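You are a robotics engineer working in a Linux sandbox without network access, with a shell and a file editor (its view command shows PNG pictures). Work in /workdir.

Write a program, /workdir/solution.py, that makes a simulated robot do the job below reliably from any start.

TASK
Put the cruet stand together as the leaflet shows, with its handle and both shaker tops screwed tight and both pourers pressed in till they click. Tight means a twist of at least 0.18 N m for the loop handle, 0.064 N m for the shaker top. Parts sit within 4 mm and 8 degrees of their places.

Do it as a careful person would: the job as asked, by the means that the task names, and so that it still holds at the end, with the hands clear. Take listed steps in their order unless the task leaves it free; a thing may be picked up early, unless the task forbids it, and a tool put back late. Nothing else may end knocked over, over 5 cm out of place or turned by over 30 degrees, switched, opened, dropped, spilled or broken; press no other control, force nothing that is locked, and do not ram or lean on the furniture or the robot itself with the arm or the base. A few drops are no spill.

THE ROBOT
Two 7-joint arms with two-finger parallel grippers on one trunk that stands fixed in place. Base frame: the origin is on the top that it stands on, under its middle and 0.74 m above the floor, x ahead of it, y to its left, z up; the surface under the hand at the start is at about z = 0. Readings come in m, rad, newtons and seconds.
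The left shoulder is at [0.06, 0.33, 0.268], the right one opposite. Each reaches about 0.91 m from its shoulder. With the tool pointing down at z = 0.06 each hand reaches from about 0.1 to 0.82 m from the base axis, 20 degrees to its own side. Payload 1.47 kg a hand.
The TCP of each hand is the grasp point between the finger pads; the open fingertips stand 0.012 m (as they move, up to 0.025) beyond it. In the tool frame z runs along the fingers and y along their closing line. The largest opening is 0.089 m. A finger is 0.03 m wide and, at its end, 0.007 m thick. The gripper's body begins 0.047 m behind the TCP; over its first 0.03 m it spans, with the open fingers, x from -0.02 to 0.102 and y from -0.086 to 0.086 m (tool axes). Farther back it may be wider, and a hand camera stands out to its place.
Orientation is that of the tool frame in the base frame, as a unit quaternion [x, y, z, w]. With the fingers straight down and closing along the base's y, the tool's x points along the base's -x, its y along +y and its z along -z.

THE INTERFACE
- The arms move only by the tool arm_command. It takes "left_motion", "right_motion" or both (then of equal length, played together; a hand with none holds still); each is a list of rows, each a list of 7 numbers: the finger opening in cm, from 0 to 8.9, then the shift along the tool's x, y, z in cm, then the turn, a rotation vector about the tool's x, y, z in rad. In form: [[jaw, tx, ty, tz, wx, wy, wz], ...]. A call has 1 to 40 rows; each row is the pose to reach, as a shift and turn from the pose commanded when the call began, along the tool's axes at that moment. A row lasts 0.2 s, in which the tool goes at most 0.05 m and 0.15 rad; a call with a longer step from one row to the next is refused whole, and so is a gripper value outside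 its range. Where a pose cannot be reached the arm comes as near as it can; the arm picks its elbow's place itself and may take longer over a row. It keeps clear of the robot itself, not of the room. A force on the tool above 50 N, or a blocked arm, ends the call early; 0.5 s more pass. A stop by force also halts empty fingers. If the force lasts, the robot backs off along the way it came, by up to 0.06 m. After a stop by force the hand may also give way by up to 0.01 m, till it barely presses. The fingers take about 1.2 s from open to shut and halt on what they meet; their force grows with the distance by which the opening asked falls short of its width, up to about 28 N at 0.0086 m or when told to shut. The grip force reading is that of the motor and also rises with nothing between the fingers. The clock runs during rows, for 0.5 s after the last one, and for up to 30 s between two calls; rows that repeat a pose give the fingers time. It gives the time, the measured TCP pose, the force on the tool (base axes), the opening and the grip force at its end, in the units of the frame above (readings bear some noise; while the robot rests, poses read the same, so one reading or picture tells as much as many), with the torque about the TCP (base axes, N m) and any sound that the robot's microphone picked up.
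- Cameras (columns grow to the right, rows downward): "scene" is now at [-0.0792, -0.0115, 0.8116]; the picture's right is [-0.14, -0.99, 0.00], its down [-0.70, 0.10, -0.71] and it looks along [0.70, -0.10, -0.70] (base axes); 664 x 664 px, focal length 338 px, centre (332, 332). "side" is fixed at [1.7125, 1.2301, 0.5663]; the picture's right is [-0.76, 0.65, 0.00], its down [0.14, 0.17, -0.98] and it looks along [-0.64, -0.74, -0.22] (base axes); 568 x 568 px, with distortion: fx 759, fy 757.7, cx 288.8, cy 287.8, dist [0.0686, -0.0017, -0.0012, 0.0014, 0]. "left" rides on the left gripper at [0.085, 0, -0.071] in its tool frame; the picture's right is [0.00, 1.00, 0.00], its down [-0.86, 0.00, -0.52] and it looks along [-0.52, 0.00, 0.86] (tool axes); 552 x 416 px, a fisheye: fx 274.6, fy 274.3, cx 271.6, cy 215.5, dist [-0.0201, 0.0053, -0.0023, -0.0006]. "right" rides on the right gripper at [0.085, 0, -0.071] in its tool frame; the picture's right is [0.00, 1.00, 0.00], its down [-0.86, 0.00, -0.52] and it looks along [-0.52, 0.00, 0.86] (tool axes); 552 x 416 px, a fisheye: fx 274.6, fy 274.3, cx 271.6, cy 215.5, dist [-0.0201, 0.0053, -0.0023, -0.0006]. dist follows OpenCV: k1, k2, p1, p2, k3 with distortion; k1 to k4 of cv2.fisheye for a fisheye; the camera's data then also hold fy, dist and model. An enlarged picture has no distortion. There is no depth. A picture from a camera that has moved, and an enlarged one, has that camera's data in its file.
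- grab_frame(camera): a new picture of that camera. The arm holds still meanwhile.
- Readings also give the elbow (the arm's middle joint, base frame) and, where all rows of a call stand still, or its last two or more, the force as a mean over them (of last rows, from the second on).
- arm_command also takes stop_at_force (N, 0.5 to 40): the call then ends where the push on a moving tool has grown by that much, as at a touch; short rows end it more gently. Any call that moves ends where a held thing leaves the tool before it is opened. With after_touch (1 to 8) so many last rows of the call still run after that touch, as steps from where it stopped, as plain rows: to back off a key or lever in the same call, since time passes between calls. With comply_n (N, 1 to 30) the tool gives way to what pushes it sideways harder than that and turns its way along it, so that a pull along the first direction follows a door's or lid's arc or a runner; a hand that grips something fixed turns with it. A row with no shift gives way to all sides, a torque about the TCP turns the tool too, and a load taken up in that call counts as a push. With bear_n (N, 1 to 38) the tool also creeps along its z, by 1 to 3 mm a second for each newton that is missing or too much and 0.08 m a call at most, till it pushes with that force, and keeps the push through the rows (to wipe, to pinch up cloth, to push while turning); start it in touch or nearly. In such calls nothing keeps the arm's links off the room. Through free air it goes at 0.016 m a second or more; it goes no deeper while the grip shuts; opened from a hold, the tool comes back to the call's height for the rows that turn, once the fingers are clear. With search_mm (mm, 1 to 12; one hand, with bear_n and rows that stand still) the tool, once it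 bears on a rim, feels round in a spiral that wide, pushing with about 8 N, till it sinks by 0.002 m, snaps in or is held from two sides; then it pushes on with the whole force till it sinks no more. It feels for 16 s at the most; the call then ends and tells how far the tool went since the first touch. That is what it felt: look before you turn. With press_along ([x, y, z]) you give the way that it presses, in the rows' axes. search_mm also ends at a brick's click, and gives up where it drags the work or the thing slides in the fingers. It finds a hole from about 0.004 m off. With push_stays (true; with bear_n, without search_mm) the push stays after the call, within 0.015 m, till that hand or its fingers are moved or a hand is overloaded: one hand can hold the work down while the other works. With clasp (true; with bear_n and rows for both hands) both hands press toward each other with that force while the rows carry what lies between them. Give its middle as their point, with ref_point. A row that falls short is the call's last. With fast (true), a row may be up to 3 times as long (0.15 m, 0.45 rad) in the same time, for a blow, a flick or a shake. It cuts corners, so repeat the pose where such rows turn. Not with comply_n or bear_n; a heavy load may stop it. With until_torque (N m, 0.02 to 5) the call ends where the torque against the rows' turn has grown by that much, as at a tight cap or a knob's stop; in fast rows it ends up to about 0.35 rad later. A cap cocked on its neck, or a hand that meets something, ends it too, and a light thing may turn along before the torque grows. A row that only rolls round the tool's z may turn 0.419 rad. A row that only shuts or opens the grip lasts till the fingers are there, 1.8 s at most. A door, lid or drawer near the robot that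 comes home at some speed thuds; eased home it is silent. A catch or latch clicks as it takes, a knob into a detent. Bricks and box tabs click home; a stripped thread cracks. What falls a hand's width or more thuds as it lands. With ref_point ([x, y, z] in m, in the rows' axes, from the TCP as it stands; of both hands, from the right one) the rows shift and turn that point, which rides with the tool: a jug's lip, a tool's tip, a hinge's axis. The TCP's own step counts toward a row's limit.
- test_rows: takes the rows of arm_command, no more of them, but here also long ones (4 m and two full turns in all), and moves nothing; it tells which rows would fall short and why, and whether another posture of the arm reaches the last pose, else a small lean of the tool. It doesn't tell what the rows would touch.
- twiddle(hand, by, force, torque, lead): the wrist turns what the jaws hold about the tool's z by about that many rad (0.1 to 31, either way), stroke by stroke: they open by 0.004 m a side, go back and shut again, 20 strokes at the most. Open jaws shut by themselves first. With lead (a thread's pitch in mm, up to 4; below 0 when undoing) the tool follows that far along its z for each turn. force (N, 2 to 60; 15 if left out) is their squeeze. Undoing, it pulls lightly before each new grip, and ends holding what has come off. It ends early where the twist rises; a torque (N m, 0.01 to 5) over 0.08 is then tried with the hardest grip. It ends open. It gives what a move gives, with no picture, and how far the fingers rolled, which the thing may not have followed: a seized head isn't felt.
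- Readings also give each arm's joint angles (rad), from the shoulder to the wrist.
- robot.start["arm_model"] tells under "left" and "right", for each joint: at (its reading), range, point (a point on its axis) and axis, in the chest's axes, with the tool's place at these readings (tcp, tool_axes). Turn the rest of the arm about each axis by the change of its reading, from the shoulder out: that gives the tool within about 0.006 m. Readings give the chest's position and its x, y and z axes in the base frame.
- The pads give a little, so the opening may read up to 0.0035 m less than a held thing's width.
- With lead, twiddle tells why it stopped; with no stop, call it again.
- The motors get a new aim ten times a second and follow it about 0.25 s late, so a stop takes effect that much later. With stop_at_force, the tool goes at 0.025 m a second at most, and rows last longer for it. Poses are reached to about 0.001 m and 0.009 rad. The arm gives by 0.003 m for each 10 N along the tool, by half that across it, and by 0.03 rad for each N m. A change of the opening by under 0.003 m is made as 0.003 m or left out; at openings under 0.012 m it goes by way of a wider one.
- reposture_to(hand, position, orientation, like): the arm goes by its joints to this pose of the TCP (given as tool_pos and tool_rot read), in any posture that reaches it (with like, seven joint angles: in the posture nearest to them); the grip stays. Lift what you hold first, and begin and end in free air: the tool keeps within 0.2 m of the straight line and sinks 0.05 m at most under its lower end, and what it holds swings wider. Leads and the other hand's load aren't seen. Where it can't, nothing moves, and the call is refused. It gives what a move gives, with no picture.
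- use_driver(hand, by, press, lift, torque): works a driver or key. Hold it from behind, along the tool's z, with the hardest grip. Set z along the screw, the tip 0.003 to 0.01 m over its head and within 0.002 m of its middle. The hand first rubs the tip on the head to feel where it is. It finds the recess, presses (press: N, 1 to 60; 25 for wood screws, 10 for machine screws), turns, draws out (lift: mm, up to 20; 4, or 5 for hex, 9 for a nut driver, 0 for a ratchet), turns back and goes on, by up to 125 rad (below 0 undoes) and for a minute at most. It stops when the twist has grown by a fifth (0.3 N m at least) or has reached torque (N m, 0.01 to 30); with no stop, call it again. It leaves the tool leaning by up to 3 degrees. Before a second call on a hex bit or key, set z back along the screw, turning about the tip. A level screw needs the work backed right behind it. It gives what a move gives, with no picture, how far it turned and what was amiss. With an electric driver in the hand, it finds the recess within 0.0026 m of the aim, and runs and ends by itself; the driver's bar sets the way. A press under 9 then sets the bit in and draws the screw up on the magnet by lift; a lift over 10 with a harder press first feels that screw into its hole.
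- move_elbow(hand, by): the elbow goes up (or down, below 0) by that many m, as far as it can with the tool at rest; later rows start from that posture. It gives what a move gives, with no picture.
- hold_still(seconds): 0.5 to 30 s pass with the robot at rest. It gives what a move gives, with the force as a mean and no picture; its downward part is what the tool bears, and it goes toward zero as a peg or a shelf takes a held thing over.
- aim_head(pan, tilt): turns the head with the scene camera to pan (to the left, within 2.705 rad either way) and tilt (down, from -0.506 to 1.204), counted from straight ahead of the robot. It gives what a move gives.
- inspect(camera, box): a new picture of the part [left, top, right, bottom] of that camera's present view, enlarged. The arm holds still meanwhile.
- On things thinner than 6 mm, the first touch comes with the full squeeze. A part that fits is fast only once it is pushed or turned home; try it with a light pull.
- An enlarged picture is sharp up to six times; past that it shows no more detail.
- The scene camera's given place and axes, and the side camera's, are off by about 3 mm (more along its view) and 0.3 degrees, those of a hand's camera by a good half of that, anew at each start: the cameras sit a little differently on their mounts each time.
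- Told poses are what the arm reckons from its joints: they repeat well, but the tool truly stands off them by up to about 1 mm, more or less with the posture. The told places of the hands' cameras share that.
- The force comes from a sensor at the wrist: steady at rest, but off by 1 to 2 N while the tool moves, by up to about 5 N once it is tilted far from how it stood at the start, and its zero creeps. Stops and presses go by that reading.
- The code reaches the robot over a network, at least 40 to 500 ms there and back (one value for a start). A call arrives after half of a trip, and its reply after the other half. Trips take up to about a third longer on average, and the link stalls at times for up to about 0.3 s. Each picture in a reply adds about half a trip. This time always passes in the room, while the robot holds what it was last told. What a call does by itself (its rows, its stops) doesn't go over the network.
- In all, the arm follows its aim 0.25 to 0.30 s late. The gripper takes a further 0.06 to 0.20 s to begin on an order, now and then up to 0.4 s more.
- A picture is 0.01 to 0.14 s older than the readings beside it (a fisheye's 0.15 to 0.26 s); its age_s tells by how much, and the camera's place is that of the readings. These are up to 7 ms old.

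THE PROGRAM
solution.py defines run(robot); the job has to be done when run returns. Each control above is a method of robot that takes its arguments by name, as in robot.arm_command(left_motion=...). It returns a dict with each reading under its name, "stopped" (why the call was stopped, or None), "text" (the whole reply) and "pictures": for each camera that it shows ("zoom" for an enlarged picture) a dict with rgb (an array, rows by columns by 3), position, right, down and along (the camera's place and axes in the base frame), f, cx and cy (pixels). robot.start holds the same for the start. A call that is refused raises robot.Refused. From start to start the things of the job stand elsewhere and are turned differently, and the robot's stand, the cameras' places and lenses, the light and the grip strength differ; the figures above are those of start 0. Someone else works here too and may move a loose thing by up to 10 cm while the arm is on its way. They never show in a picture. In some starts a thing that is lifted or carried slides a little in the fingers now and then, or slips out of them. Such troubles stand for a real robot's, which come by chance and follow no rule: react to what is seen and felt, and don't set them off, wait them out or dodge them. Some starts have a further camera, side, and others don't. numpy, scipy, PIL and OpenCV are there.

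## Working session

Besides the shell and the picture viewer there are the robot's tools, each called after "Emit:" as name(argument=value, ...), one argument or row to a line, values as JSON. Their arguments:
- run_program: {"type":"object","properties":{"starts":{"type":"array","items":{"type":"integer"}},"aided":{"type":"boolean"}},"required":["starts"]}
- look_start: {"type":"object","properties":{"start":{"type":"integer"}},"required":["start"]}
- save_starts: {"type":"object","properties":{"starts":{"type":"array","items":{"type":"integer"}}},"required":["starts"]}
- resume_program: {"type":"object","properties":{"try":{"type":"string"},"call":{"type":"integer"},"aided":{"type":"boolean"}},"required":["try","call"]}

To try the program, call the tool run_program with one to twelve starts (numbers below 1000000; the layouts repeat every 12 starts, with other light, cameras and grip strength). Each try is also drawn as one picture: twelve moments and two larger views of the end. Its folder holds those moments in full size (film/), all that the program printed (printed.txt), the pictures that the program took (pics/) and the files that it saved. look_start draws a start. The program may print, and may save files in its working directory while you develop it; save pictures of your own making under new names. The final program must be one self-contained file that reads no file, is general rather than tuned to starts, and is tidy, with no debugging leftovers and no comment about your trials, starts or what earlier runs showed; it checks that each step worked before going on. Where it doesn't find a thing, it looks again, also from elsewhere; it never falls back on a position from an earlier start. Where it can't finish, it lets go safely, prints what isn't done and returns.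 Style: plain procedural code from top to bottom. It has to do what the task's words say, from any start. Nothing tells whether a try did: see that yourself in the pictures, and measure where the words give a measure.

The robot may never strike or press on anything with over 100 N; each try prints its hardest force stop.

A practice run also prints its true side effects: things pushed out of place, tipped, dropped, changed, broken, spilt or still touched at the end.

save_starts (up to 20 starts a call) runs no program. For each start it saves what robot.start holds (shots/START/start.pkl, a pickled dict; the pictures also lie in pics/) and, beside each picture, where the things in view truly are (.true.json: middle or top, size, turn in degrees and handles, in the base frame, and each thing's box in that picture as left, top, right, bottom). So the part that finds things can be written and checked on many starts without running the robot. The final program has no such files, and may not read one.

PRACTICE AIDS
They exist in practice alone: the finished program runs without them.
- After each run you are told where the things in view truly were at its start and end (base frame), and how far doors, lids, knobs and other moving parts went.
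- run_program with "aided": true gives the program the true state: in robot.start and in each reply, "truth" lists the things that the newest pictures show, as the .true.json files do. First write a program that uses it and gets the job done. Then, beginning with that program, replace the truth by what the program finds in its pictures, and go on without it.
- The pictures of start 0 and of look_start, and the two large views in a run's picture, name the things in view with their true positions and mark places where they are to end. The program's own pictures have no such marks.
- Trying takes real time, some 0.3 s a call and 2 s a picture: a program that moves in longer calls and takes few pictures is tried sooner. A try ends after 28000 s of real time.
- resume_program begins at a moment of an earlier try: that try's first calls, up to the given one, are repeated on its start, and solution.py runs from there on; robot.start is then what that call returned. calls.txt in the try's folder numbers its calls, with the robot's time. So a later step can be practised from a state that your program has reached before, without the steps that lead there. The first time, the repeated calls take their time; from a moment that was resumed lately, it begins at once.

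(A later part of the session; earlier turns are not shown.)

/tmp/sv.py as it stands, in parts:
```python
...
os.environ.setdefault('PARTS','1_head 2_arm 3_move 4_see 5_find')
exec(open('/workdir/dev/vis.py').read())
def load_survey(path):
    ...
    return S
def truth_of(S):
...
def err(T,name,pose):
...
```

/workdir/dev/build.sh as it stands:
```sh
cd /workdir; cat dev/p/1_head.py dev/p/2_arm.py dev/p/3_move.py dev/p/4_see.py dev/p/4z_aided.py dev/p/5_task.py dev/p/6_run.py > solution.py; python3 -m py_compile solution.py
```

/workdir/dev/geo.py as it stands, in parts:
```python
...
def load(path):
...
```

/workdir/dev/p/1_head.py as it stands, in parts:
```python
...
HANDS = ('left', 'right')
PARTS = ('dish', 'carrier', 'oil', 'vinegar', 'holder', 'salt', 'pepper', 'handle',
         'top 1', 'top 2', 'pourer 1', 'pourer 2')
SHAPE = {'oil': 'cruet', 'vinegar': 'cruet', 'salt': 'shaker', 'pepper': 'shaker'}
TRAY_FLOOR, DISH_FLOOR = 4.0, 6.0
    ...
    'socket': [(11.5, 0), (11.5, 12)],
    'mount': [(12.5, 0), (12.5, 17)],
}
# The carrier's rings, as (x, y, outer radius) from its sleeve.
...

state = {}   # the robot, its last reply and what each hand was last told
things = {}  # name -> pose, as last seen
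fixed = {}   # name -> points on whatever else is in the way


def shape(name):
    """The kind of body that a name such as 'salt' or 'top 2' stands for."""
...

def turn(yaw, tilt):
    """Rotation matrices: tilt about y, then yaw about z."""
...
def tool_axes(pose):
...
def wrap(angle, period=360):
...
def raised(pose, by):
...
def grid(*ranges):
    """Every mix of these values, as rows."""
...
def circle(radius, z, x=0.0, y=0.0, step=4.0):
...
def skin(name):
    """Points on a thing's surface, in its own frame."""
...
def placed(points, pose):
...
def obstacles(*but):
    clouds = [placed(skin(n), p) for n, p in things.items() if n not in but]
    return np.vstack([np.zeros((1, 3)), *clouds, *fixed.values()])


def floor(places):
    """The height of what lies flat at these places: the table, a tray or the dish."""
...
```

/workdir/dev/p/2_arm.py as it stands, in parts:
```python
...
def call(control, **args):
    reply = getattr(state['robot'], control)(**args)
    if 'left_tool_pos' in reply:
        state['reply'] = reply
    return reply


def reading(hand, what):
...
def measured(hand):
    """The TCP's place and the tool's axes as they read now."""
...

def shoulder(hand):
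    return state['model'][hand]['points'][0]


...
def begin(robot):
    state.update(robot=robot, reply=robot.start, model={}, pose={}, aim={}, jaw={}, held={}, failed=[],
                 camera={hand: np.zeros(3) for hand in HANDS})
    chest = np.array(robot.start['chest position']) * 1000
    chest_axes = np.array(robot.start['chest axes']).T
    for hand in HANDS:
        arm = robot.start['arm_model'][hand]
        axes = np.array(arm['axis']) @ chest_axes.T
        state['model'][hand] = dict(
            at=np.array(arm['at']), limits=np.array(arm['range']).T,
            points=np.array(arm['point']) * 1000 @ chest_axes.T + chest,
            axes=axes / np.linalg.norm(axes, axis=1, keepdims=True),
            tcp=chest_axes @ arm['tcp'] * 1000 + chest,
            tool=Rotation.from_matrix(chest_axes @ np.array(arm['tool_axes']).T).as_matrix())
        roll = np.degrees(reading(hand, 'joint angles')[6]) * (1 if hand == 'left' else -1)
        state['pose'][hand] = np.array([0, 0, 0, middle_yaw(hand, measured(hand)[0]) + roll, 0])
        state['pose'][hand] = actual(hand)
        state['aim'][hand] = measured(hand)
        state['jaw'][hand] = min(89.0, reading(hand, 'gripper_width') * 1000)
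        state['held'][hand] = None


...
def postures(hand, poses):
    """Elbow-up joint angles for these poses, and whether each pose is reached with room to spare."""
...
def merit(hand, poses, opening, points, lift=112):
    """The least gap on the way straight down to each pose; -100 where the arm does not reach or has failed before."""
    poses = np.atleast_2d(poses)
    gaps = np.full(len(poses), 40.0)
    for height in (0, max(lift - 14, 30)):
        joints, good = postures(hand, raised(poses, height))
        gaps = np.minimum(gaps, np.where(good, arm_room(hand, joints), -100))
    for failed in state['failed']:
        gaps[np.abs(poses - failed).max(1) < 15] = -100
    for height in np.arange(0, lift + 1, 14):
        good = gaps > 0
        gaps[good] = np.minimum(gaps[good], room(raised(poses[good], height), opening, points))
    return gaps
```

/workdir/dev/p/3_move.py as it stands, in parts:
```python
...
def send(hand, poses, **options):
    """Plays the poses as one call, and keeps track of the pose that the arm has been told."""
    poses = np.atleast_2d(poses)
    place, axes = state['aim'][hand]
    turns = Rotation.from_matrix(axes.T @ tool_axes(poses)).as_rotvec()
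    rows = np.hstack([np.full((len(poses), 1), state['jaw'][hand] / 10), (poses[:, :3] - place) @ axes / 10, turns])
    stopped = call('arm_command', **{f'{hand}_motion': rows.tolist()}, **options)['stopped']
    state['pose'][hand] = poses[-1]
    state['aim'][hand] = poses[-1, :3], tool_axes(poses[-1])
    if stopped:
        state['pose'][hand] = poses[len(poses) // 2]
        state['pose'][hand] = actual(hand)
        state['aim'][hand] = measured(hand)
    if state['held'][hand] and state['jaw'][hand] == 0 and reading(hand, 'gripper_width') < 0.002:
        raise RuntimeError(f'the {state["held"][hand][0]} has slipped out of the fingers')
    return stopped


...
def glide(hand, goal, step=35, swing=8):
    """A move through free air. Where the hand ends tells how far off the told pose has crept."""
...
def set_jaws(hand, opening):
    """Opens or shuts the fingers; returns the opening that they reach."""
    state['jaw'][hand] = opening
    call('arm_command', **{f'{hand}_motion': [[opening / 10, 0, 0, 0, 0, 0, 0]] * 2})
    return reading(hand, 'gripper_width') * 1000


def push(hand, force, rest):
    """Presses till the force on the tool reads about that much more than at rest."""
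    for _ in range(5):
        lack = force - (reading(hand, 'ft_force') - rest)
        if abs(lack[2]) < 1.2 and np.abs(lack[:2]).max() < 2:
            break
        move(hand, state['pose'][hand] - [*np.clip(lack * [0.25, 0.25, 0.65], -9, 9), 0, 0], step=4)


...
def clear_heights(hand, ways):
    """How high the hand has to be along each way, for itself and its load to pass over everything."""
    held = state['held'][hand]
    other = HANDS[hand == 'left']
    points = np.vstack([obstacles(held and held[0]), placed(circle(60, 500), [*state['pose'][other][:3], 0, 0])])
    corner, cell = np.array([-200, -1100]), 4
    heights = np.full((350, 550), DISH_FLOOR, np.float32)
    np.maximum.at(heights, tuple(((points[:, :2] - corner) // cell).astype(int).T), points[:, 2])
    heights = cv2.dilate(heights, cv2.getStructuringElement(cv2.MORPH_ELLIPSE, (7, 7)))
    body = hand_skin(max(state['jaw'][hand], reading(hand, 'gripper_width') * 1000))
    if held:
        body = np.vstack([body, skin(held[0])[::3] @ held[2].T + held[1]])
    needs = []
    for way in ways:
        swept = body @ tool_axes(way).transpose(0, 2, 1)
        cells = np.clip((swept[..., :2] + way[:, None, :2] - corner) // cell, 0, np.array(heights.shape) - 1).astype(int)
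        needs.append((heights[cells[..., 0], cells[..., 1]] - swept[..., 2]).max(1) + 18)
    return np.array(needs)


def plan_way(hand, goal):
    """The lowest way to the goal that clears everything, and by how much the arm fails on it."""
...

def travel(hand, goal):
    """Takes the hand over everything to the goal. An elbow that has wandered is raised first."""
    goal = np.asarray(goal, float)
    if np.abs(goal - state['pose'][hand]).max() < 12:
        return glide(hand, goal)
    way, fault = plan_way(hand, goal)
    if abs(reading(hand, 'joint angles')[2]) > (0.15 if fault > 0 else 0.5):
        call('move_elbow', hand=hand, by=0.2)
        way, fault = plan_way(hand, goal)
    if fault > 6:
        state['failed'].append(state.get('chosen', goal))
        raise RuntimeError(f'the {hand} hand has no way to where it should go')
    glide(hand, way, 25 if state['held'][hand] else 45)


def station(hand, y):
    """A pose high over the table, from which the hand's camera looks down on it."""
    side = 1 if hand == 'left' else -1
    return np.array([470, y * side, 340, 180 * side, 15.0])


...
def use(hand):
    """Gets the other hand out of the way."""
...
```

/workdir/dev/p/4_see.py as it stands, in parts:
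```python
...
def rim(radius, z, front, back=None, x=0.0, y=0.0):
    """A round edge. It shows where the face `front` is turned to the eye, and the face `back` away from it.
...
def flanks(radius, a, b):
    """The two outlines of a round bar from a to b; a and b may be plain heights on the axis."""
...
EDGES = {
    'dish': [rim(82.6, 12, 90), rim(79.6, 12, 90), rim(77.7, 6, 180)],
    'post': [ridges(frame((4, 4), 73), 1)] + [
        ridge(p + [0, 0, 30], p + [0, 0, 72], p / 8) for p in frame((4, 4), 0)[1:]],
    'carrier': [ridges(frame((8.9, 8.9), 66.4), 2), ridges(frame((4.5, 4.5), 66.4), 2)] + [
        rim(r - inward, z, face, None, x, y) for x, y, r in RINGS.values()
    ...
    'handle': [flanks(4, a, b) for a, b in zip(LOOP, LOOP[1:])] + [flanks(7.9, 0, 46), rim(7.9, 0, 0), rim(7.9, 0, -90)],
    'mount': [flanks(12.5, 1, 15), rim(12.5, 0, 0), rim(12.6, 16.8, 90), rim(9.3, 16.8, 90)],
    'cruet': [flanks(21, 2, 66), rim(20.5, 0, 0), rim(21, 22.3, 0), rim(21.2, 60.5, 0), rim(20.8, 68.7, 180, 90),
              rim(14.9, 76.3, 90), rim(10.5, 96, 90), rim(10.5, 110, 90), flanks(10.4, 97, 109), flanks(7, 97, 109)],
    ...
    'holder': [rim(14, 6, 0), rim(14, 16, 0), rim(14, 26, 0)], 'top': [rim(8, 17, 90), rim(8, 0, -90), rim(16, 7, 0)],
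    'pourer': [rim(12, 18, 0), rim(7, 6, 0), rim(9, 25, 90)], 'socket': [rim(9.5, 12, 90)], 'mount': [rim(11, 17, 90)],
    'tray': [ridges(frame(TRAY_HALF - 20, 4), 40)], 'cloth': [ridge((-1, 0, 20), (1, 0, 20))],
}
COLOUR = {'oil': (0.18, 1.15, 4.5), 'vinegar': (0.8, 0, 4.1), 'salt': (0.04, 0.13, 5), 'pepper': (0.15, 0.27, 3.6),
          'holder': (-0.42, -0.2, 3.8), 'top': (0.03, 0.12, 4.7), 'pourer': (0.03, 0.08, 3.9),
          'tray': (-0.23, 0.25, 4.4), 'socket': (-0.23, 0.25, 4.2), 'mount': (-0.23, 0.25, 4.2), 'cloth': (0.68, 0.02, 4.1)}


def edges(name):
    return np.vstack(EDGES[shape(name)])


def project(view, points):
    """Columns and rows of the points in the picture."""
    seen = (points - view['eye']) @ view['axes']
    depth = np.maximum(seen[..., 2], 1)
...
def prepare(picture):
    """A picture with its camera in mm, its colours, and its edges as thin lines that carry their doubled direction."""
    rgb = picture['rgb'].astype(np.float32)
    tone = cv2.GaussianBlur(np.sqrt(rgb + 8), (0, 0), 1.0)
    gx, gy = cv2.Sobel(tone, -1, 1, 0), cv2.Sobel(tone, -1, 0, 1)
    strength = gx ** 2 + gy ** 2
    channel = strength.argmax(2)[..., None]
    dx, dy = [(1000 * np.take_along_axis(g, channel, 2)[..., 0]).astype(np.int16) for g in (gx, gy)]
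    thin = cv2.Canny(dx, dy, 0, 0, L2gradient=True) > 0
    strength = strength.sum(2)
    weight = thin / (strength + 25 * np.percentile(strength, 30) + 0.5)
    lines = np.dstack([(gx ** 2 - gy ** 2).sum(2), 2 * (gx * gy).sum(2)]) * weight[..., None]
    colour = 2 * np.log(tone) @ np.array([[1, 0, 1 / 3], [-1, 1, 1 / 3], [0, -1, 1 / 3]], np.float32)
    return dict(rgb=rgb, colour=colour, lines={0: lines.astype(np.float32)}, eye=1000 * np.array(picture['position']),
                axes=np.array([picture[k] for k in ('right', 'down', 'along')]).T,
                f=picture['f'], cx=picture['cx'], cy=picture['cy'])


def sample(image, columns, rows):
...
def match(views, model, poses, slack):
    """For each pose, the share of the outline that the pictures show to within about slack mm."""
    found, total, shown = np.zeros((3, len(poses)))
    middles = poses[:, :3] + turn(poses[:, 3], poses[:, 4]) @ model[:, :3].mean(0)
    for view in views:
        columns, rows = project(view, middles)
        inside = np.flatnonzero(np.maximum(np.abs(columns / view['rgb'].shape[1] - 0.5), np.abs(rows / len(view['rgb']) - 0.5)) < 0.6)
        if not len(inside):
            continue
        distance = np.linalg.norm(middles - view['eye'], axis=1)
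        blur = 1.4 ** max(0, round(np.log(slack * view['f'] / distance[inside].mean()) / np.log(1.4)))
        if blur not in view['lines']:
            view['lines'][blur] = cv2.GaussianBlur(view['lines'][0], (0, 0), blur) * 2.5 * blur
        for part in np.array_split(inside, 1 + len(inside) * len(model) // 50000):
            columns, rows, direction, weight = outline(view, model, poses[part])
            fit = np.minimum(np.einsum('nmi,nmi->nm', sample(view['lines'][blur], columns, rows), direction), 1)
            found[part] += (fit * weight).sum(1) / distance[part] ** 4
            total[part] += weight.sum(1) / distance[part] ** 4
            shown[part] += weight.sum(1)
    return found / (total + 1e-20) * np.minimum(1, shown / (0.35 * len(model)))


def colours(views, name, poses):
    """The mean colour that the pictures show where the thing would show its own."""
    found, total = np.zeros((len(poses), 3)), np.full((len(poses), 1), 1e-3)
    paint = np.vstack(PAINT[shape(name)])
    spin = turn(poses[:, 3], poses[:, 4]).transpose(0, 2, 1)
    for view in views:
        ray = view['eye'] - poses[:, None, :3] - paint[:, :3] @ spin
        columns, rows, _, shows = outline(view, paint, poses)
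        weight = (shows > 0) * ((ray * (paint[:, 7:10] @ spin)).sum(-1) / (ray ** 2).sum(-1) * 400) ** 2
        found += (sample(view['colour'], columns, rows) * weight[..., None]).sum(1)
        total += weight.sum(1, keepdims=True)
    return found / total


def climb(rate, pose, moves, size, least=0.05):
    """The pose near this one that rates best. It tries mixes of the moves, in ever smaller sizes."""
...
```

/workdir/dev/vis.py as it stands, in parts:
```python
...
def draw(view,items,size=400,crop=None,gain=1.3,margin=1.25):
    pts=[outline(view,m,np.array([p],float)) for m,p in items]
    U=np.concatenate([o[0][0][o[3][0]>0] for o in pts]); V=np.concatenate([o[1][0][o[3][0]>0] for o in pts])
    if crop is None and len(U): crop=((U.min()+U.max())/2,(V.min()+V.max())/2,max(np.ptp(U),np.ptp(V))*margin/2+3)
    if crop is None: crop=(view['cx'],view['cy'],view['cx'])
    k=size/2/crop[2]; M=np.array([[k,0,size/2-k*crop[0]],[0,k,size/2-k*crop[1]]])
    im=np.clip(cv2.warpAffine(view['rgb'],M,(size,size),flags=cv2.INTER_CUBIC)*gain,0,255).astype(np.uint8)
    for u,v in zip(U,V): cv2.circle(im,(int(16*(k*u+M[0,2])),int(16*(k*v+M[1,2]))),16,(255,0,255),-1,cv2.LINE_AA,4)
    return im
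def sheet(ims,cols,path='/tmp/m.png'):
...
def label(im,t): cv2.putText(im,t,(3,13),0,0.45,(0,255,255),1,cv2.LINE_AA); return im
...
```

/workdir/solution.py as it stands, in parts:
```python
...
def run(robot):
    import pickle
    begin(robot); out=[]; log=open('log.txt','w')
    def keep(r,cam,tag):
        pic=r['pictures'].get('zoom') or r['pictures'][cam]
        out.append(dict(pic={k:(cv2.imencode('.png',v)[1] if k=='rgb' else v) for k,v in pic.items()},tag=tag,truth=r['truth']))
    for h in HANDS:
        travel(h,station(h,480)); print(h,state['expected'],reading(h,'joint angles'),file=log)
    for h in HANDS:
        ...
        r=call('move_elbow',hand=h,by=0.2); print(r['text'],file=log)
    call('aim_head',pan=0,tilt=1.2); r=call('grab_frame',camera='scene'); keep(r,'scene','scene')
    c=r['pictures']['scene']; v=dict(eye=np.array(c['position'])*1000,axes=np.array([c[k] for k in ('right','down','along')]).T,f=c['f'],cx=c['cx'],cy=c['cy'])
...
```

```bash
cd /workdir; python3 - <<'EOF'
import re
def sub(path,a,b):
    s=open(path).read(); assert s.count(a)==1,(path,a,s.count(a)); open(path,'w').write(s.replace(a,b))
p='dev/p/1_head.py'
sub(p,"""state = {}   # the robot, its last reply and what each hand was last told
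things = {}  # name -> pose, as last seen
fixed = {}   # name -> points on whatever else is in the way
""","""state = {}  # the robot, its last reply, and what each hand holds and was last told
things = {}  # name -> pose, as last seen
fitted = []  # the parts that sit on the dish
""")
sub(p,"""    return np.vstack([np.zeros((1, 3)), *clouds, *fixed.values()])""","""    return np.vstack([np.zeros((1, 3)), state['cloth'], *clouds])""")
p='dev/p/2_arm.py'
sub(p,"""        state['reply'] = reply
    return reply""","""        state['reply'] = reply
    state['snapped'] |= 'heard: snap' in reply['text']
    return reply""")
sub(p,"""    state.update(robot=robot, reply=robot.start, model={}, pose={}, aim={}, jaw={}, held={}, failed=[],
                 camera={hand: np.zeros(3) for hand in HANDS})
""","""    things.clear()
    fitted.clear()
    state.update(robot=robot, reply=robot.start, model={}, lens={}, pose={}, aim={}, jaw={}, held={},
                 turned={}, failed=[], cloth=np.zeros((0, 3)), snapped=False)
""")
sub(p,"""        state['aim'][hand] = measured(hand)
        state['jaw'][hand] = min(89.0, reading(hand, 'gripper_width') * 1000)
        state['held'][hand] = None
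""","""        state['aim'][hand] = tcp, tool = measured(hand)
        state['jaw'][hand] = min(89.0, width(hand))
        state['held'][hand] = None
        picture = robot.start['pictures'][hand]
        state['lens'][hand] = dict(
            eye=(1000 * np.array(picture['position']) - tcp) @ tool, axes=tool.T @ camera_axes(picture), f=picture['f'],
            centre=np.array([picture['cx'], picture['cy']]), size=np.array(picture['rgb'].shape[1::-1]), error=np.zeros(3))
""")
sub(p,"""def shoulder(hand):""","""def width(hand):
    return reading(hand, 'gripper_width') * 1000


def camera_axes(picture):
    return np.array([picture[axis] for axis in ('right', 'down', 'along')]).T


def shoulder(hand):""")
p='dev/p/3_move.py'
sub(p,"""    if state['held'][hand] and state['jaw'][hand] == 0 and reading(hand, 'gripper_width') < 0.002:
        raise RuntimeError(f'the {state["held"][hand][0]} has slipped out of the fingers')""","""    if state['held'][hand] and state['jaw'][hand] == 0 and width(hand) < 1:
        raise RuntimeError(f'the {state["held"][hand]["name"]} has slipped out of the fingers')""")
sub(p,"""    return reading(hand, 'gripper_width') * 1000


def push""","""    return width(hand)


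def push""")
sub(p,"""        if abs(lack[2]) < 1.2 and np.abs(lack[:2]).max() < 2:""","""        if abs(lack[2]) < 1.2 and np.abs(lack[:2]).max() < 2 or state['snapped']:""")
sub(p,"obstacles(held and held[0])","obstacles(held and held['name'])")
sub(p,"max(state['jaw'][hand], reading(hand, 'gripper_width') * 1000)","max(state['jaw'][hand], width(hand))")
sub(p,"skin(held[0])[::3] @ held[2].T + held[1]","skin(held['name'])[::3] @ held['axes'].T + held['foot']")
s=open(p).read()
a=s.index('def travel(hand'); b=s.index('def station(')
s=s[:a]+'''def straighten(hand):
    """Lifts the empty hand and sets an elbow that has wandered upright again."""
    pose = raised(state['pose'][hand], max(0, 230 - state['pose'][hand][2]))
    joints, good = postures(hand, pose)
    if good[0] and abs(joints[0, 2] - reading(hand, 'joint angles')[2]) > 0.3:
        glide(hand, pose)
        call('reposture_to', hand=hand, position=(pose[:3] / 1000).tolist(),
             orientation=Rotation.from_matrix(tool_axes(pose)).as_quat().tolist(), like=joints[0].tolist())
        state['aim'][hand] = pose[:3], tool_axes(pose)


def travel(hand, goal):
    """Takes the hand over everything to the goal."""
    goal = np.asarray(goal, float)
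    if np.abs(goal - state['pose'][hand]).max() < 12:
        return glide(hand, goal)
    if not state['held'][hand]:
        straighten(hand)
    way, fault = plan_way(hand, goal)
    if fault > 6:
        state['failed'].append(goal)
        raise RuntimeError(f'the {hand} hand has no way to where it should go')
    glide(hand, way, 25 if state['held'][hand] else 45)


'''+s[b:]
open(p,'w').write(s)
p='dev/p/2_arm.py'
sub(p,"""        gaps[np.abs(poses - failed).max(1) < 15] = -100""","""        gaps[np.abs(poses - failed)[:, [0, 1, 3, 4]].max(1) < 25] = -100""")
p='dev/p/4_see.py'
sub(p,"""COLOUR = {'oil': (0.18, 1.15, 4.5), 'vinegar': (0.8, 0, 4.1), 'salt': (0.04, 0.13, 5), 'pepper': (0.15, 0.27, 3.6),
          'holder': (-0.42, -0.2, 3.8), 'top': (0.03, 0.12, 4.7), 'pourer': (0.03, 0.08, 3.9),
          'tray': (-0.23, 0.25, 4.4), 'socket': (-0.23, 0.25, 4.2), 'mount': (-0.23, 0.25, 4.2), 'cloth': (0.68, 0.02, 4.1)}""",
"""COLOUR = {'oil': (0.17, 1, 4.55), 'vinegar': (0.72, 0, 4.2), 'salt': (0.02, 0.1, 4.9), 'pepper': (0.12, 0.25, 3.6),
          'holder': (-0.4, -0.05, 3.9), 'top': (0.03, 0.09, 4.7), 'pourer': (0.03, 0.08, 3.9),
          'tray': (-0.24, 0.22, 4.5), 'socket': (-0.3, 0.21, 4.3)}""")
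sub(p,"""'socket': [rim(9.5, 12, 90)], 'mount': [rim(11, 17, 90)],""","""'socket': [rim(9.5, 12, 90)],""")
sub(p,"""    'mount': [flanks(12.5, 1, 15), rim(12.5, 0, 0), rim(12.6, 16.8, 90), rim(9.3, 16.8, 90)],
""","")
sub(p,"""def edges(name):
    return np.vstack(EDGES[shape(name)])
""","""def edges(name):
    \"\"\"A thing's edges. Once the carrier sits on the dish, the dish is known by both.\"\"\"
    model = np.vstack(EDGES[shape(name)])
    if name == 'dish' and fitted:
        model = np.vstack([model, edges('carrier') + DISH_FLOOR * np.eye(13)[2]])
    return model
""")
sub(p,"""    rgb = picture['rgb'].astype(np.float32)
    tone = cv2.GaussianBlur(np.sqrt(rgb + 8), (0, 0), 1.0)""","""    tone = cv2.GaussianBlur(np.sqrt(picture['rgb'].astype(np.float32) + 8), (0, 0), 1.0)""")
sub(p,"""    colour = 2 * np.log(tone) @ np.array([[1, 0, 1 / 3], [-1, 1, 1 / 3], [0, -1, 1 / 3]], np.float32)
    return dict(rgb=rgb, colour=colour, lines={0: lines.astype(np.float32)}, eye=1000 * np.array(picture['position']),
                axes=np.array([picture[k] for k in ('right', 'down', 'along')]).T,
                f=picture['f'], cx=picture['cx'], cy=picture['cy'])
""","""    return dict(rgb=cv2.GaussianBlur(picture['rgb'], (0, 0), 1.0), lines={0: lines.astype(np.float32)},
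                eye=1000 * np.array(picture['position']), axes=camera_axes(picture),
                f=picture['f'], cx=picture['cx'], cy=picture['cy'])


def photo(hand, place, size):
    \"\"\"An enlarged picture from the hand's camera of what lies within size of the place.\"\"\"
    lens = state['lens'][hand]
    tcp, tool = measured(hand)
    ray = ((place - tcp) @ tool - lens['eye']) @ lens['axes']
    aside = np.linalg.norm(ray[:2]) + 1e-6
    half = min(lens['size'].min() // 2, int(lens['f'] * np.arctan(size / np.linalg.norm(ray))))
    centre = np.clip(lens['centre'] + lens['f'] * np.arctan2(aside, ray[2]) * ray[:2] / aside, half, lens['size'] - half)
    box = [int(edge) for edge in (*(centre - half), *(centre + half))]
    view = prepare(call('inspect', camera=hand, box=box)['pictures']['zoom'])
    view['eye'] += tool @ lens['error']
    return view
""")
sub(p,"""        found += (sample(view['colour'], columns, rows) * weight[..., None]).sum(1)
        total += weight.sum(1, keepdims=True)
    return found / total""","""        found += (np.log(sample(view['rgb'], columns, rows) + 8.0) * weight[..., None]).sum(1)
        total += weight.sum(1, keepdims=True)
    return found / total @ np.array([[1, 0, 1 / 3], [-1, 1, 1 / 3], [0, -1, 1 / 3]])""")
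sub(p,"its colours, and its edges","and its edges")
sub('dev/p/1_head.py',"""    'mount': [(12.5, 0), (12.5, 17)],
""","")
sub('dev/vis.py',"cv2.warpAffine(view['rgb'],M","cv2.warpAffine(view['rgb'].astype(np.float32),M")
EOF
cat > dev/p/5_find.py <<'EOF'


# ---------------------------------------------------------------- finding things

# How a kind of thing can rest, as (height of its foot, tilt, step of yaw); the usual way comes first.
RESTS = {
    'tray': [(0, 0, 4)], 'socket': [(0, 0, 360)], 'dish': [(0, 0, 10)], 'carrier': [(0, 0, 10)],
    'cruet': [(0, 0, 360), (21, 90, 10)], 'shaker': [(0, 0, 360), (16, 90, 12)], 'holder': [(0, 0, 360), (14, 90, 12)],
    'top': [(0, 0, 360), (18, 180, 360), (16, 90, 20)], 'pourer': [(12, 90, 15), (0, 0, 360)],
    'handle': [(0, 0, 15), (8, 93, 10)],
}
MIDDLE = {'cruet': 40, 'shaker': 28, 'holder': 28, 'handle': 48, 'top': 9, 'pourer': 18}
# The things to look for. The plainest come first, and then no longer mislead the search for the others.
SOUGHT = ('tray 1', 'tray 2', 'dish', 'carrier', 'oil', 'vinegar', 'pepper', 'salt', 'socket 1', 'socket 2',
          'top 1', 'top 2', 'holder', 'pourer 1', 'pourer 2', 'handle')


def middle(name, poses):
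    poses = np.asarray(poses)
    return poses[..., :3] + MIDDLE.get(shape(name), 10) * turn(poses[..., 3], poses[..., 4])[..., 2]


def is_round(name, tilt):
    """Whether the thing looks the same at any yaw."""
    turns = shape(name) in ('carrier', 'handle', 'tray', 'leaflet') or name == 'dish' and fitted
    return not turns and not 5 < tilt < 175


def rating(views, name, poses, slack):
    """How well the pictures show the thing at each pose, by its outline and its colour."""
    rates = match(views, edges(name), poses, slack)
    if name.split()[0] in COLOUR:
        gap = np.linalg.norm((colours(views, name, poses) - COLOUR[name.split()[0]]) / [0.15, 0.3, 0.5], axis=1)
        rates -= 0.12 * np.clip(gap - 1.2, 0, 3)
    return rates


def refine(views, name, pose, size, slack):
    """The best pose near this one, at the same height and tilt, and how well its outline shows."""
    moves = [[1, 0, 0, 0, 0], [0, 1, 0, 0, 0]]
    if not is_round(name, pose[4]):
        by = 0.4 if shape(name) in ('tray', 'leaflet') else 1.5
        moves.append([*np.cross(middle(name, pose) - pose[:3], [0, 0, np.radians(by)]), by, 0])
    model = edges(name)
    return climb(lambda poses, step: match(views, model, poses, max(step, slack)), pose, moves, size, slack / 4)


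def scan(views, name, poses, step):
    """The best pose near any of these, which lie about step apart, and its rating."""
    model = edges(name)
    for thin, keep in ((len(model) // 24 | 1, max(3000, len(poses) // 30)), (len(model) // 70 | 1, 1500)):
        poses = poses[np.argsort(-match(views, model[::thin], poses, step * 0.6))[:keep]]
    rates = rating(views, name, poses, step * 0.6)
    found = []
    for _ in range(5):
        best = poses[np.argmax(rates)]
        found.append(refine(views, name, best, step / 2, step / 4)[0])
        rates[(np.linalg.norm(poses[:, :3] - best[:3], axis=1) < 2.5 * step) & (np.abs(wrap(poses[:, 3] - best[3])) < 25)] = -1
    rates = rating(views, name, np.array(found), step / 4)
    return found[np.argmax(rates)], rates.max()


def search(views, name):
    """Searches the whole table for the thing, in each way that it can rest."""
    step = {'tray': 12, 'dish': 6, 'carrier': 5}.get(shape(name), 4)
    places = grid(np.arange(340, 770, step), np.arange(-680, 720, step), [0], [0], [0])
    if shape(name) not in ('tray', 'dish'):
        places[:, 2] = floor(places)
    found = []
    for height, tilt, turns in RESTS[shape(name)]:
        poses = grid([0], [0], [height], [0] if is_round(name, tilt) else np.arange(0, 360, turns), [tilt])
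        poses[:, :2] -= middle(name, poses)[:, :2]
        found.append(scan(views, name, (places[:, None] + poses).reshape(-1, 5), step))
        if found[-1][1] > 0.55 and shape(name) != 'top':
            break
    return max(found, key=lambda item: item[1])


def note(name, pose):
    """Notes where a thing is. The dish takes what is fitted on it along."""
    if name == 'dish':
        for part in fitted:
            by = pose[3] - things[name][3]
            things[part] = np.array([*placed(things[part][:3] - things[name][:3], [*pose[:3], by, 0]), things[part][3] + by, 0])
    things[name] = pose


def blank(views, points):
    """Wipes out the edges near these points, which a thing that has been found accounts for."""
    for view in views:
        mask = np.zeros(view['rgb'].shape[:2], np.uint8)
        radius = int(4 * view['f'] / np.linalg.norm(points.mean(0) - view['eye']) + 1)
        for column, row in np.clip(project(view, points), -99, 9999).T:
            cv2.circle(mask, (int(column), int(row)), radius, 1, -1)
        if mask.any():
            view['lines'] = {0: view['lines'][0] * (1 - mask[..., None])}


def find_cloth(views):
    """Points over a heap of red cloth, which is taken to rise steeply from its edge."""
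    xs, ys = np.arange(250, 800, 6), np.arange(-800, 1000, 6)
    places = grid(xs, ys, [0], [0], [0])
    colour = colours(views, 'cloth', places)
    red = ((colour[:, 0] > 0.4) & (colour[:, 1] < 0.35)).reshape(len(xs), len(ys)).astype(np.uint8)
    red = cv2.morphologyEx(red, cv2.MORPH_OPEN, cv2.getStructuringElement(cv2.MORPH_ELLIPSE, (15, 15)))
    places[:, 2] = np.minimum(7 * cv2.distanceTransform(red, cv2.DIST_L2, 3).ravel(), 140)
    return places[places[:, 2] > 0, :3]


def find_leaflet():
    """The leaflet stands next to the arms; the head's camera looks down on it."""
    call('aim_head', pan=0, tilt=1.2)
    rows, columns = state['robot'].start['pictures']['scene']['rgb'].shape[:2]
    box = [columns // 5, rows // 5, columns * 4 // 5, rows * 4 // 5]
    view = prepare(call('inspect', camera='scene', box=box)['pictures']['zoom'])
    poses = grid(np.arange(100, 320, 8), np.arange(-400, 400, 8), [0], np.arange(-20, 21, 2), [0])
    pose, rate = scan([view], 'leaflet', poses, 8)
    if rate > 0.3:
        things['leaflet'] = pose


def identify(views):
    """Checks in these pictures that each thing is where it was, and searches for those that are not."""
    state['cloth'] = find_cloth(views)
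    if len(state['cloth']):
        blank(views, state['cloth'] * [1, 1, 0])
    missing = []
    for name in sorted((name for name in SOUGHT if name not in fitted), key=lambda name: name not in things):
        pose, rate = refine(views, name, things[name], 2, 1) if name in things else (None, 0)
        if rate < 0.4:
            missing.append(name)
            continue
        note(name, pose)
        blank(views, np.vstack([placed(skin(part), things[part]) for part in [name] + fitted * (name == 'dish')]))
    for name in sorted(missing, key=SOUGHT.index):
        pose, rate = search(views, name)
        if rate > 0.33:
            missing.remove(name)
            note(name, pose)
            blank(views, np.vstack([placed(skin(part), things[part]) for part in [name] + fitted * (name == 'dish')]))
    return [name for name in missing if name in PARTS]


def survey():
    """Looks down on the table with both hands. What is not found is looked for again from elsewhere."""
    if 'leaflet' not in things:
        find_leaflet()
    for shift in ([0, 0, 0, 0, 0], [50, 40, -30, 0, 0], [-30, -40, 0, 0, 10]):
        views = []
        for hand in HANDS:
            use(hand)
            for y in (100, 290, 480):
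                travel(hand, station(hand, y) + shift)
                for x, aside in grid([455, 620], [-120, 120]):
                    views.append(photo(hand, np.array([x, state['pose'][hand][1] + aside, 0]), 135))
        missing = identify(views)
        if not missing:
            return
    raise RuntimeError(f'the {missing[0]} is nowhere to be seen')
EOF
cat > /tmp/a.py <<'EOF'
exec(open('/tmp/sv.py').read())
_search=search; LOG=[]
def search(views,name):
    t0=time.time(); p,r=_search(views,name); LOG.append((name,r,*err(T,name,p),time.time()-t0,p[4])); return p,r
for st in map(int,sys.argv[1:]):
    S=load_survey(glob.glob(f'runs/02[78]_start{st}/survey.pkl')[0]); T=truth_of(S); things.clear(); LOG.clear()
    views=[prepare(s['pic']) for s in S[2:] if s['tag'][2]]; head=[prepare(S[1]['pic'])]
    p,r=scan(head,'leaflet',grid(np.arange(100,320,8),np.arange(-400,400,8),[0],np.arange(-20,21,2),[0]),8); LOG.append(('leaflet',r,*err(T,'leaflet',p),0,0))
    m=identify(views)
    print(st,m,round(sum(o[4] for o in LOG)),'s',' '.join(f"{o[0][:4]} {o[1]:.2f} e{o[2]:.0f}"+(f",{o[3]:.0f}" if abs(o[3])>1.5 else '')+(f" T{o[5]:.0f}" if o[5]!=(90 if 'pour' in o[0] else 0) else '') for o in LOG),flush=True)
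EOF
export OMP_NUM_THREADS=1; (timeout 570 python3 /tmp/a.py 12 13 14 15 16 > /tmp/w.txt 2>&1 &  timeout 570 python3 /tmp/a.py 17 18 20 21 22 23 > /tmp/t.txt 2>&1; wait); cat /tmp/w.txt /tmp/t.txt
```

```text
12 [] 126 s leaf 0.63 e7 tray 0.91 e1 tray 0.88 e1 dish 0.84 e3 carr 0.89 e3 oil 0.71 e2 vine 0.61 e1 pepp 0.76 e2 salt 0.68 e1 sock 0.90 e2 sock 0.82 e2 top  0.71 e2 top  0.67 e2 hold 0.54 e1 pour 0.63 e2 pour 0.48 e1 hand 0.52 e3
13 [] 95 s leaf 0.54 e5 tray 0.79 e2 tray 0.83 e499,81 dish 0.88 e1 carr 0.85 e2 oil 0.67 e2 vine 0.60 e2 pepp 0.79 e2 salt 0.75 e3 sock 0.89 e2 sock 0.88 e2 top  0.73 e2 top  0.63 e2 hold 0.46 e3 pour 0.69 e3 pour 0.55 e2 hand 0.57 e3
14 [] 123 s leaf 0.61 e0 tray 0.86 e2 tray 0.84 e0 dish 0.83 e2 carr 0.88 e2 oil 0.68 e2 vine 0.63 e1 pepp 0.79 e2 salt 0.69 e0 sock 0.87 e1 sock 0.81 e1 top  0.69 e1 top  0.66 e1 hold 0.50 e2 pour 0.55 e1 pour 0.47 e1 hand 0.54 e1
15 [] 123 s leaf 0.68 e2 tray 0.91 e4 tray 0.91 e3 dish 0.90 e3 carr 0.85 e2 oil 0.70 e2 vine 0.57 e3 pepp 0.73 e3 salt 0.66 e3 sock 0.78 e4 sock 0.72 e4 top  0.65 e3 top  0.53 e5 hold 0.44 e5 pour 0.58 e3 pour 0.46 e4 hand 0.46 e1
17 [] 143 s leaf 0.65 e3 tray 0.77 e2 tray 0.67 e6 dish 0.78 e3 carr 0.77 e4 oil 0.57 e5 vine 0.50 e4 pepp 0.67 e5 salt 0.62 e4 sock 0.75 e4 sock 0.68 e3 top  0.61 e4 top  0.54 e676 T90 hold 0.47 e4 pour 0.49 e4 pour 0.47 e4 hand 0.52 e3
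18 ['pourer 2'] 116 s leaf 0.56 e2 tray 0.79 e42 tray 0.78 e1 dish 0.82 e1 carr 0.83 e2 oil 0.69 e1 vine 0.60 e1 pepp 0.76 e2 salt 0.77 e1 sock 0.87 e1 sock 0.82 e2 top  0.73 e0 top  0.57 e959 T90 hold 0.48 e1 pour 0.58 e1 pour 0.30 e975 hand 0.52 e1
20 ['pourer 2'] 123 s leaf 0.66 e6 tray 0.88 e2 tray 0.71 e3 dish 0.81 e2 carr 0.85 e3 oil 0.56 e0 vine 0.55 e3 pepp 0.61 e1 salt 0.60 e3 sock 0.68 e3 sock 0.63 e3 top  0.61 e646 T90 top  0.61 e3 hold 0.39 e4 pour 0.48 e3 pour 0.30 e3 hand 0.48 e1
21 [] 126 s leaf 0.64 e6 tray 0.86 e2 tray 0.79 e3 dish 0.84 e2 carr 0.87 e2 oil 0.59 e1 vine 0.56 e1 pepp 0.73 e2 salt 0.67 e1 sock 0.86 e2 sock 0.79 e1 top  0.61 e2 top  0.55 e1 hold 0.48 e2 pour 0.52 e2 pour 0.49 e2 hand 0.53 e3
```

```bash
cd /workdir; cat > /tmp/b.py <<'EOF'
exec(open('/tmp/sv.py').read())
ims=[]
for st in (12,14,16,18,20,21,23):
    S=load_survey(glob.glob(f'runs/02[78]_start{st}/survey.pkl')[0]); T=truth_of(S)
    views=[prepare(s['pic']) for s in S[2:] if s['tag'][2]]
    for n,p,c in T:
        if n=='pourer' and abs(p[4]-90)>2:
            P=np.array([[*(c+[dx,dy,0]-turn(y,p[4])@[0,0,27]),y,p[4]] for y in range(0,360,4) for dx in (-3,-1.5,0,1.5,3) for dy in (-3,-1.5,0,1.5,3)])
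            r=match(views,edges('pourer'),P,1); q=P[np.argmax(r)]
            flat=q.copy(); flat[4]=90; flat[:3]+=middle('pourer',q)-middle('pourer',flat); flat[2]=16
            print(st,p[4],'middle',middle('pourer',q),round(r.max(),2),'flat',refine(views,'pourer',flat,2,1)[1].round(2))
            vs=sorted([v for v in views if all(40<a<512 for a in project(v,c))],key=lambda v:np.linalg.norm(v['eye']-c))[:2]
            ims+=[label(draw(v,[(edges('pourer')[::2],q)],size=300,margin=1.9),f'{st} {p[4]}') for v in vs]
sheet(ims,6)
EOF
python3 /tmp/b.py
```

```text
14 87.0 middle [597.67 285.28  16.53] 0.54 flat 0.56
18 77.0 middle [450.9  480.27  12.98] 0.6 flat 0.46
20 76.0 middle [629.89 321.47  12.82] 0.38 flat 0.39
21 82.0 middle [453.98 327.89  12.75] 0.64 flat 0.53
23 81.0 middle [509.46 472.71  12.59] 0.54 flat 0.51
```

View /tmp/m.png

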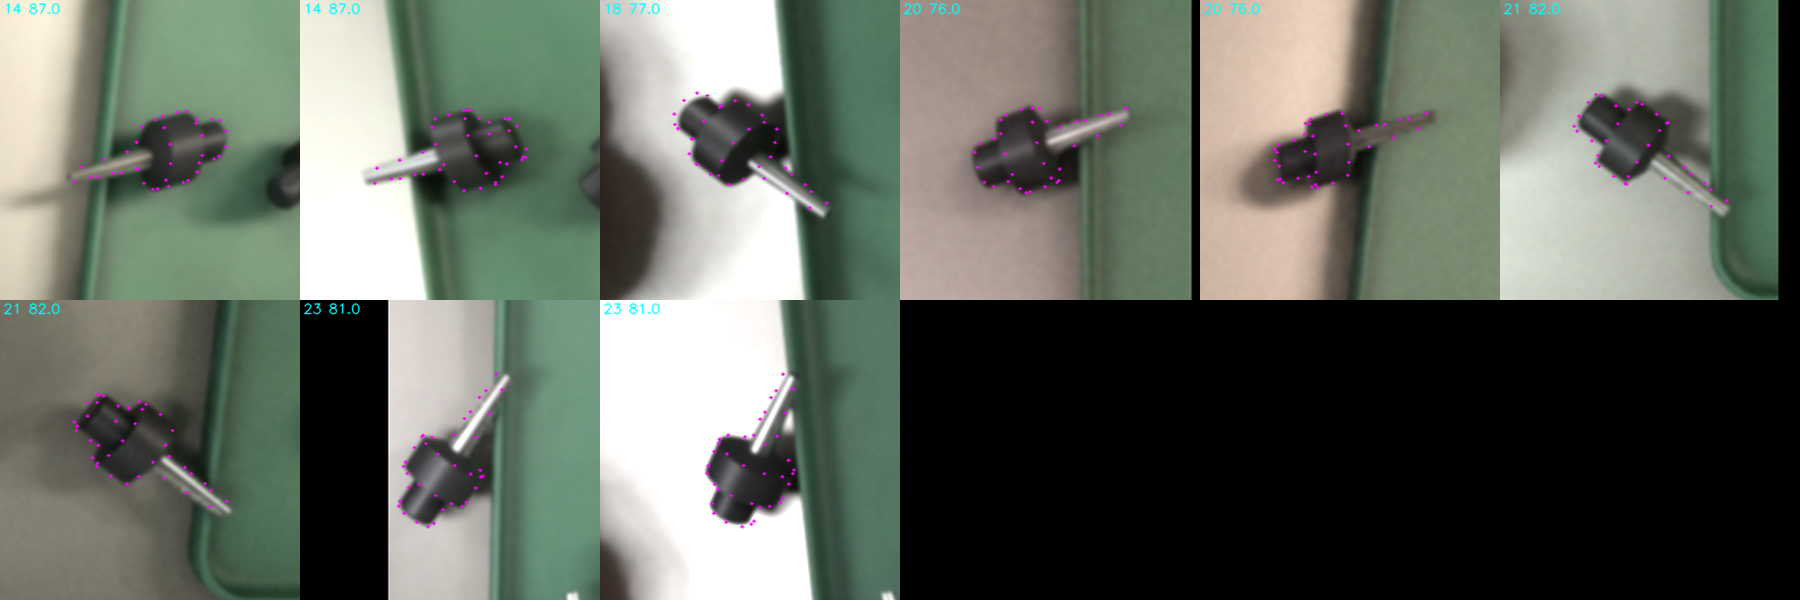

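```bash
cd /workdir; cat > dev/sub.py <<'EOF'
def sub(path,a,b):
    path=path if '/' in path else f'/workdir/dev/p/{path}.py'
    s=open(path).read(); assert s.count(a)==1,(path,a,s.count(a)); open(path,'w').write(s.replace(a,b))
EOF
python3 - <<'EOF'
exec(open('dev/sub.py').read())
sub('4_see',"""        columns, rows = project(view, middles)
        inside = np.flatnonzero(np.maximum(np.abs(columns / view['rgb'].shape[1] - 0.5), np.abs(rows / len(view['rgb']) - 0.5)) < 0.6)
        if not len(inside):
            continue
        distance = np.linalg.norm(middles - view['eye'], axis=1)
""","""        distance = np.linalg.norm(middles - view['eye'], axis=1)
        half = np.array(view['rgb'].shape[1::-1])[:, None] / 2
        inside = np.flatnonzero((np.abs(project(view, middles) - half) < half + reach * view['f'] / distance).all(0))
        if not len(inside):
            continue
""")
sub('4_see',"""    for view in views:
        distance""","""    reach = np.ptp(model[:, :3], axis=0).max() / 2
    for view in views:
        distance""")
sub('5_find',"""# How a kind of thing can rest, as (height of its foot, tilt, step of yaw); the usual way comes first.
RESTS = {
    'tray': [(0, 0, 4)], 'socket': [(0, 0, 360)], 'dish': [(0, 0, 10)], 'carrier': [(0, 0, 10)],
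    'cruet': [(0, 0, 360), (21, 90, 10)], 'shaker': [(0, 0, 360), (16, 90, 12)], 'holder': [(0, 0, 360), (14, 90, 12)],
    'top': [(0, 0, 360), (18, 180, 360), (16, 90, 20)], 'pourer': [(12, 90, 15), (0, 0, 360)],
    'handle': [(0, 0, 15), (8, 93, 10)],
}""","""# The ways in which a thing can rest, as (height of its foot, tilt); the usual way comes first.
RESTS = {'cruet': [(0, 0), (21, 90)], 'shaker': [(0, 0), (16, 90)], 'holder': [(0, 0), (14, 90)],
         'top': [(0, 0), (18, 180), (16, 90)], 'pourer': [(12, 90), (0, 0)], 'handle': [(0, 0), (8, 93)]}""")
sub('5_find',"""SOUGHT = ('tray 1', 'tray 2', 'dish', 'carrier', 'oil', 'vinegar', 'pepper', 'salt', 'socket 1', 'socket 2',
          'top 1', 'top 2', 'holder', 'pourer 1', 'pourer 2', 'handle')""","""SOUGHT = ('tray 1', 'tray 2', 'dish', 'carrier', 'oil', 'vinegar', 'pepper', 'salt', 'socket 1', 'socket 2',
          'handle', 'top 1', 'top 2', 'holder', 'pourer 1', 'pourer 2')""")
sub('5_find',"""    model = edges(name)
    return climb(""","""    if shape(name) == 'pourer' and pose[4] > 5:
        moves.append([0, 0, MIDDLE['pourer'] * np.radians(3), 0, 3])
    model = edges(name)
    return climb(""")
sub('5_find',"at the same height and tilt, and how well its outline shows.\"\"\"","resting in the same way, and how well its outline shows.\"\"\"")
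sub('5_find',"""    for height, tilt, turns in RESTS[shape(name)]:
        poses = grid([0], [0], [height], [0] if is_round(name, tilt) else np.arange(0, 360, turns), [tilt])
        poses[:, :2] -= middle(name, poses)[:, :2]
        found.append(scan(views, name, (places[:, None] + poses).reshape(-1, 5), step))
        if found[-1][1] > 0.55 and shape(name) != 'top':
            break
    return max(found, key=lambda item: item[1])""","""    for height, tilt in RESTS.get(shape(name), [(0, 0)]):
        yaws = np.arange(0, 180, 4) if shape(name) == 'tray' else np.arange(0, 360, 12)
        poses = grid([0], [0], [height], [0] if is_round(name, tilt) else yaws, [tilt])
        poses[:, :2] -= middle(name, poses)[:, :2]
        pose, rate = scan(views, name, (places[:, None] + poses).reshape(-1, 5), step)
        found.append((pose, rate - 0.05 * len(found)))
        if rate > 0.5 and shape(name) != 'top':
            break
    return max(found, key=lambda item: item[1])""")
s=open('dev/p/5_find.py').read()
a=s.index('def identify'); b=s.index('def survey')
s=s[:a]+'''def account_for(views, name, pose):
    note(name, pose)
    for part in [name] + fitted * (name == 'dish'):
        if shape(part) != 'tray':
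            blank(views, placed(skin(part), things[part]))


def identify(views):
    """Checks in these pictures that each thing is where it was, and searches for the others. Returns the missing parts."""
    state['cloth'] = find_cloth(views)
    if len(state['cloth']):
        blank(views, state['cloth'] * [1, 1, 0])
    unknown, missing = [], []
    for name in SOUGHT:
        if name not in fitted:
            pose, rate = refine(views, name, things[name], 2, 1) if name in things else (None, 0)
            account_for(views, name, pose) if rate > 0.4 else unknown.append(name)
    for name in unknown:
        pose, rate = search(views, name)
        account_for(views, name, pose) if rate > 0.3 else missing.append(name)
    return [name for name in missing if name in PARTS]


'''+s[b:]
open('dev/p/5_find.py','w').write(s)
EOF
cat > /tmp/a.py <<'EOF'
exec(open('/tmp/sv.py').read())
_search=search; LOG=[]
def search(views,name):
    t0=time.time(); p,r=_search(views,name); LOG.append((name,r,*err(T,name,p),time.time()-t0,p[4])); return p,r
for st in map(int,sys.argv[1:]):
    S=load_survey(glob.glob(f'runs/02[78]_start{st}/survey.pkl')[0]); T=truth_of(S); things.clear(); LOG.clear()
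    views=[prepare(s['pic']) for s in S[2:] if s['tag'][2]]
    m=identify(views); pickle.dump(dict(things),open(f'/tmp/things{st}.pkl','wb'))
    print(st,m,round(sum(o[4] for o in LOG)),'s',' '.join(f"{o[0][:4]} {o[1]:.2f} e{o[2]:.0f}"+(f",{o[3]:.0f}" if abs(o[3])>1.5 else '')+(f" T{o[5]:.0f}" if o[5]!=(90 if 'pour' in o[0] else 0) else '') for o in LOG),flush=True)
    print('    left over',' '.join(f'{n} {_search(views,n)[1]:.2f}' for n in ('top 1','holder')),' times',[round(o[4]) for o in LOG],flush=True)
EOF
export OMP_NUM_THREADS=1; (nohup python3 /tmp/a.py 13 18 12 14 15 > /tmp/w.txt 2>&1 &  nohup python3 /tmp/a.py 20 17 16 21 22 23 > /tmp/t.txt 2>&1 &) ; sleep 5; echo started
```

```text
started
```

```bash
cd /workdir; cat dev/acc.py | head -40; python3 - <<'EOF'
import pickle,collections
I=pickle.load(open('/tmp/idx.pkl','rb'))
print(collections.Counter((i[3] if i[3]=='survey' else tuple(n.split()[0] for n in i[3][:2]),i[4] and i[4].split()[0]) for i in I))
c=pickle.load(open('/workdir/dev/cal.pkl','rb')); print(list(c.items())[:2])
EOF
```

```text
exec(open('/workdir/dev/vis.py').read())
rows=pickle.load(open('/tmp/idx.pkl','rb')); CAL=pickle.load(open('dev/cal.pkl','rb'))
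def view_of(r):
    k=loadk(r[1]); v=prepare(k['pic']); v['eye']=v['eye']+k['tool'][1]@CAL[r[0],r[2]]; del k['pic']; return v,k
def data(names,cond=lambda r,p:True):
    D=[]
    for r in rows:
        if r[3]!='survey' and not r[4] and r[3][0].split()[0] in names:
            v,k=view_of(r); T=[t for t in true_poses(k['truth']) if t[0]==r[3][0].split()[0]]
            if not T: continue
            p=min(T,key=lambda t:np.linalg.norm(t[1][:3]-k['things'][r[3][0]][:3]))[1]
            if cond(r,p): D.append([v,p,p.copy(),r,k])
    return D
def refit(D,m,moves=(0,1),size=1):
    S=[]
    for d in D: d[2],s=climb(lambda P,sl:match(d[0],m,P,sl),d[2],np.eye(5)[list(moves)],size); S.append(s)
    print('n',len(D),'score',np.round(np.sort(S),2),'err rms',np.sqrt(np.mean([(d[2]-d[1])**2 for d in D],0)))
def rzmap(D,Rs,Zs,k=3):
    out=np.zeros((3,len(Zs),len(Rs)))
    for j,r in enumerate(Rs):
        for c,m in enumerate((rim(r,0,0),rim(r,0,180),flanks(r,-1,1))):
            for d in D:
                P=np.tile(d[2],(len(Zs),1)); P[:,:3]+=Zs[:,None]*turn(d[2][3],d[2][4])[:,2]
                u,w,di,we=outline(d[0],m,P)
                if 1 not in d[0]['lines']: d[0]['lines'][1]=cv2.GaussianBlur(d[0]['lines'][0],(0,0),1.2)*3
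                f=np.minimum((sample(d[0]['lines'][1],u,w)*di).sum(-1),1)
                out[c,:,j]+=(f*we).sum(1)/np.maximum(we.sum(1),0.3)/len(D)
    return out
def show(out,Rs,Zs,k):
    ims=[]
    for o in out:
        im=cv2.applyColorMap(np.clip(o[::-1]*300,0,255).astype(np.uint8),cv2.COLORMAP_INFERNO)[...,::-1]
        im=cv2.resize(im,None,fx=k,fy=k,interpolation=cv2.INTER_NEAREST).copy()
        for z in Zs[np.abs(Zs/10-np.round(Zs/10))<1e-6]: y=int((Zs[-1]-z)/(Zs[1]-Zs[0])*k+k/2); cv2.line(im,(0,y),(6,y),(0,255,255)); cv2.putText(im,f'{z:.0f}',(8,y+4),0,0.35,(0,255,255))
        for r in Rs[np.abs(Rs/5-np.round(Rs/5))<1e-6]: x=int((r-Rs[0])/(Rs[1]-Rs[0])*k+k/2); cv2.line(im,(x,0),(x,6),(0,255,255)); cv2.putText(im,f'{r:.0f}',(x-5,17),0,0.35,(0,255,255))
        ims.append(im)
    return ims
def peaks(out,Rs,Zs,thr=0.25):
    from scipy.ndimage import maximum_filter
    for nm,o in zip(('front','back'),out):
Counter({('survey', None): 96, (('dish',), None): 96, (('dish', 'carrier'), None): 29, (('handle',), None): 18, (('holder',), None): 18, (('pourer',), None): 16, (('carrier',), None): 15, (('pepper',), None): 12, (('dish',), 'carrier'): 11, (('dish', 'carrier'), 'handle'): 11, (('salt',), None): 10, (('top',), None): 10, (('oil',), None): 10, (('vinegar',), None): 9, (('dish', 'carrier'), 'holder'): 7, (('pourer', 'vinegar'), None): 6, (('pourer', 'oil'), None): 6, (('dish', 'carrier'), 'pepper'): 5, (('dish', 'carrier'), 'salt'): 5, (('salt',), 'top'): 5, (('top', 'salt'), None): 5, (('pepper',), 'top'): 5, (('top', 'pepper'), None): 5, (('dish', 'carrier'), 'oil'): 5, (('dish', 'carrier'), 'vinegar'): 4, (('vinegar',), 'pourer'): 2, (('pourer', 'vinegar'), 'pourer'): 2, (('oil',), 'pourer'): 2, (('pourer', 'oil'), 'pourer'): 2})
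[((0, 'left'), array([ 1.89272156, -1.04343208, -3.01459902])), ((0, 'right'), array([-1.42566944,  1.11231457,  1.51813452]))]
```

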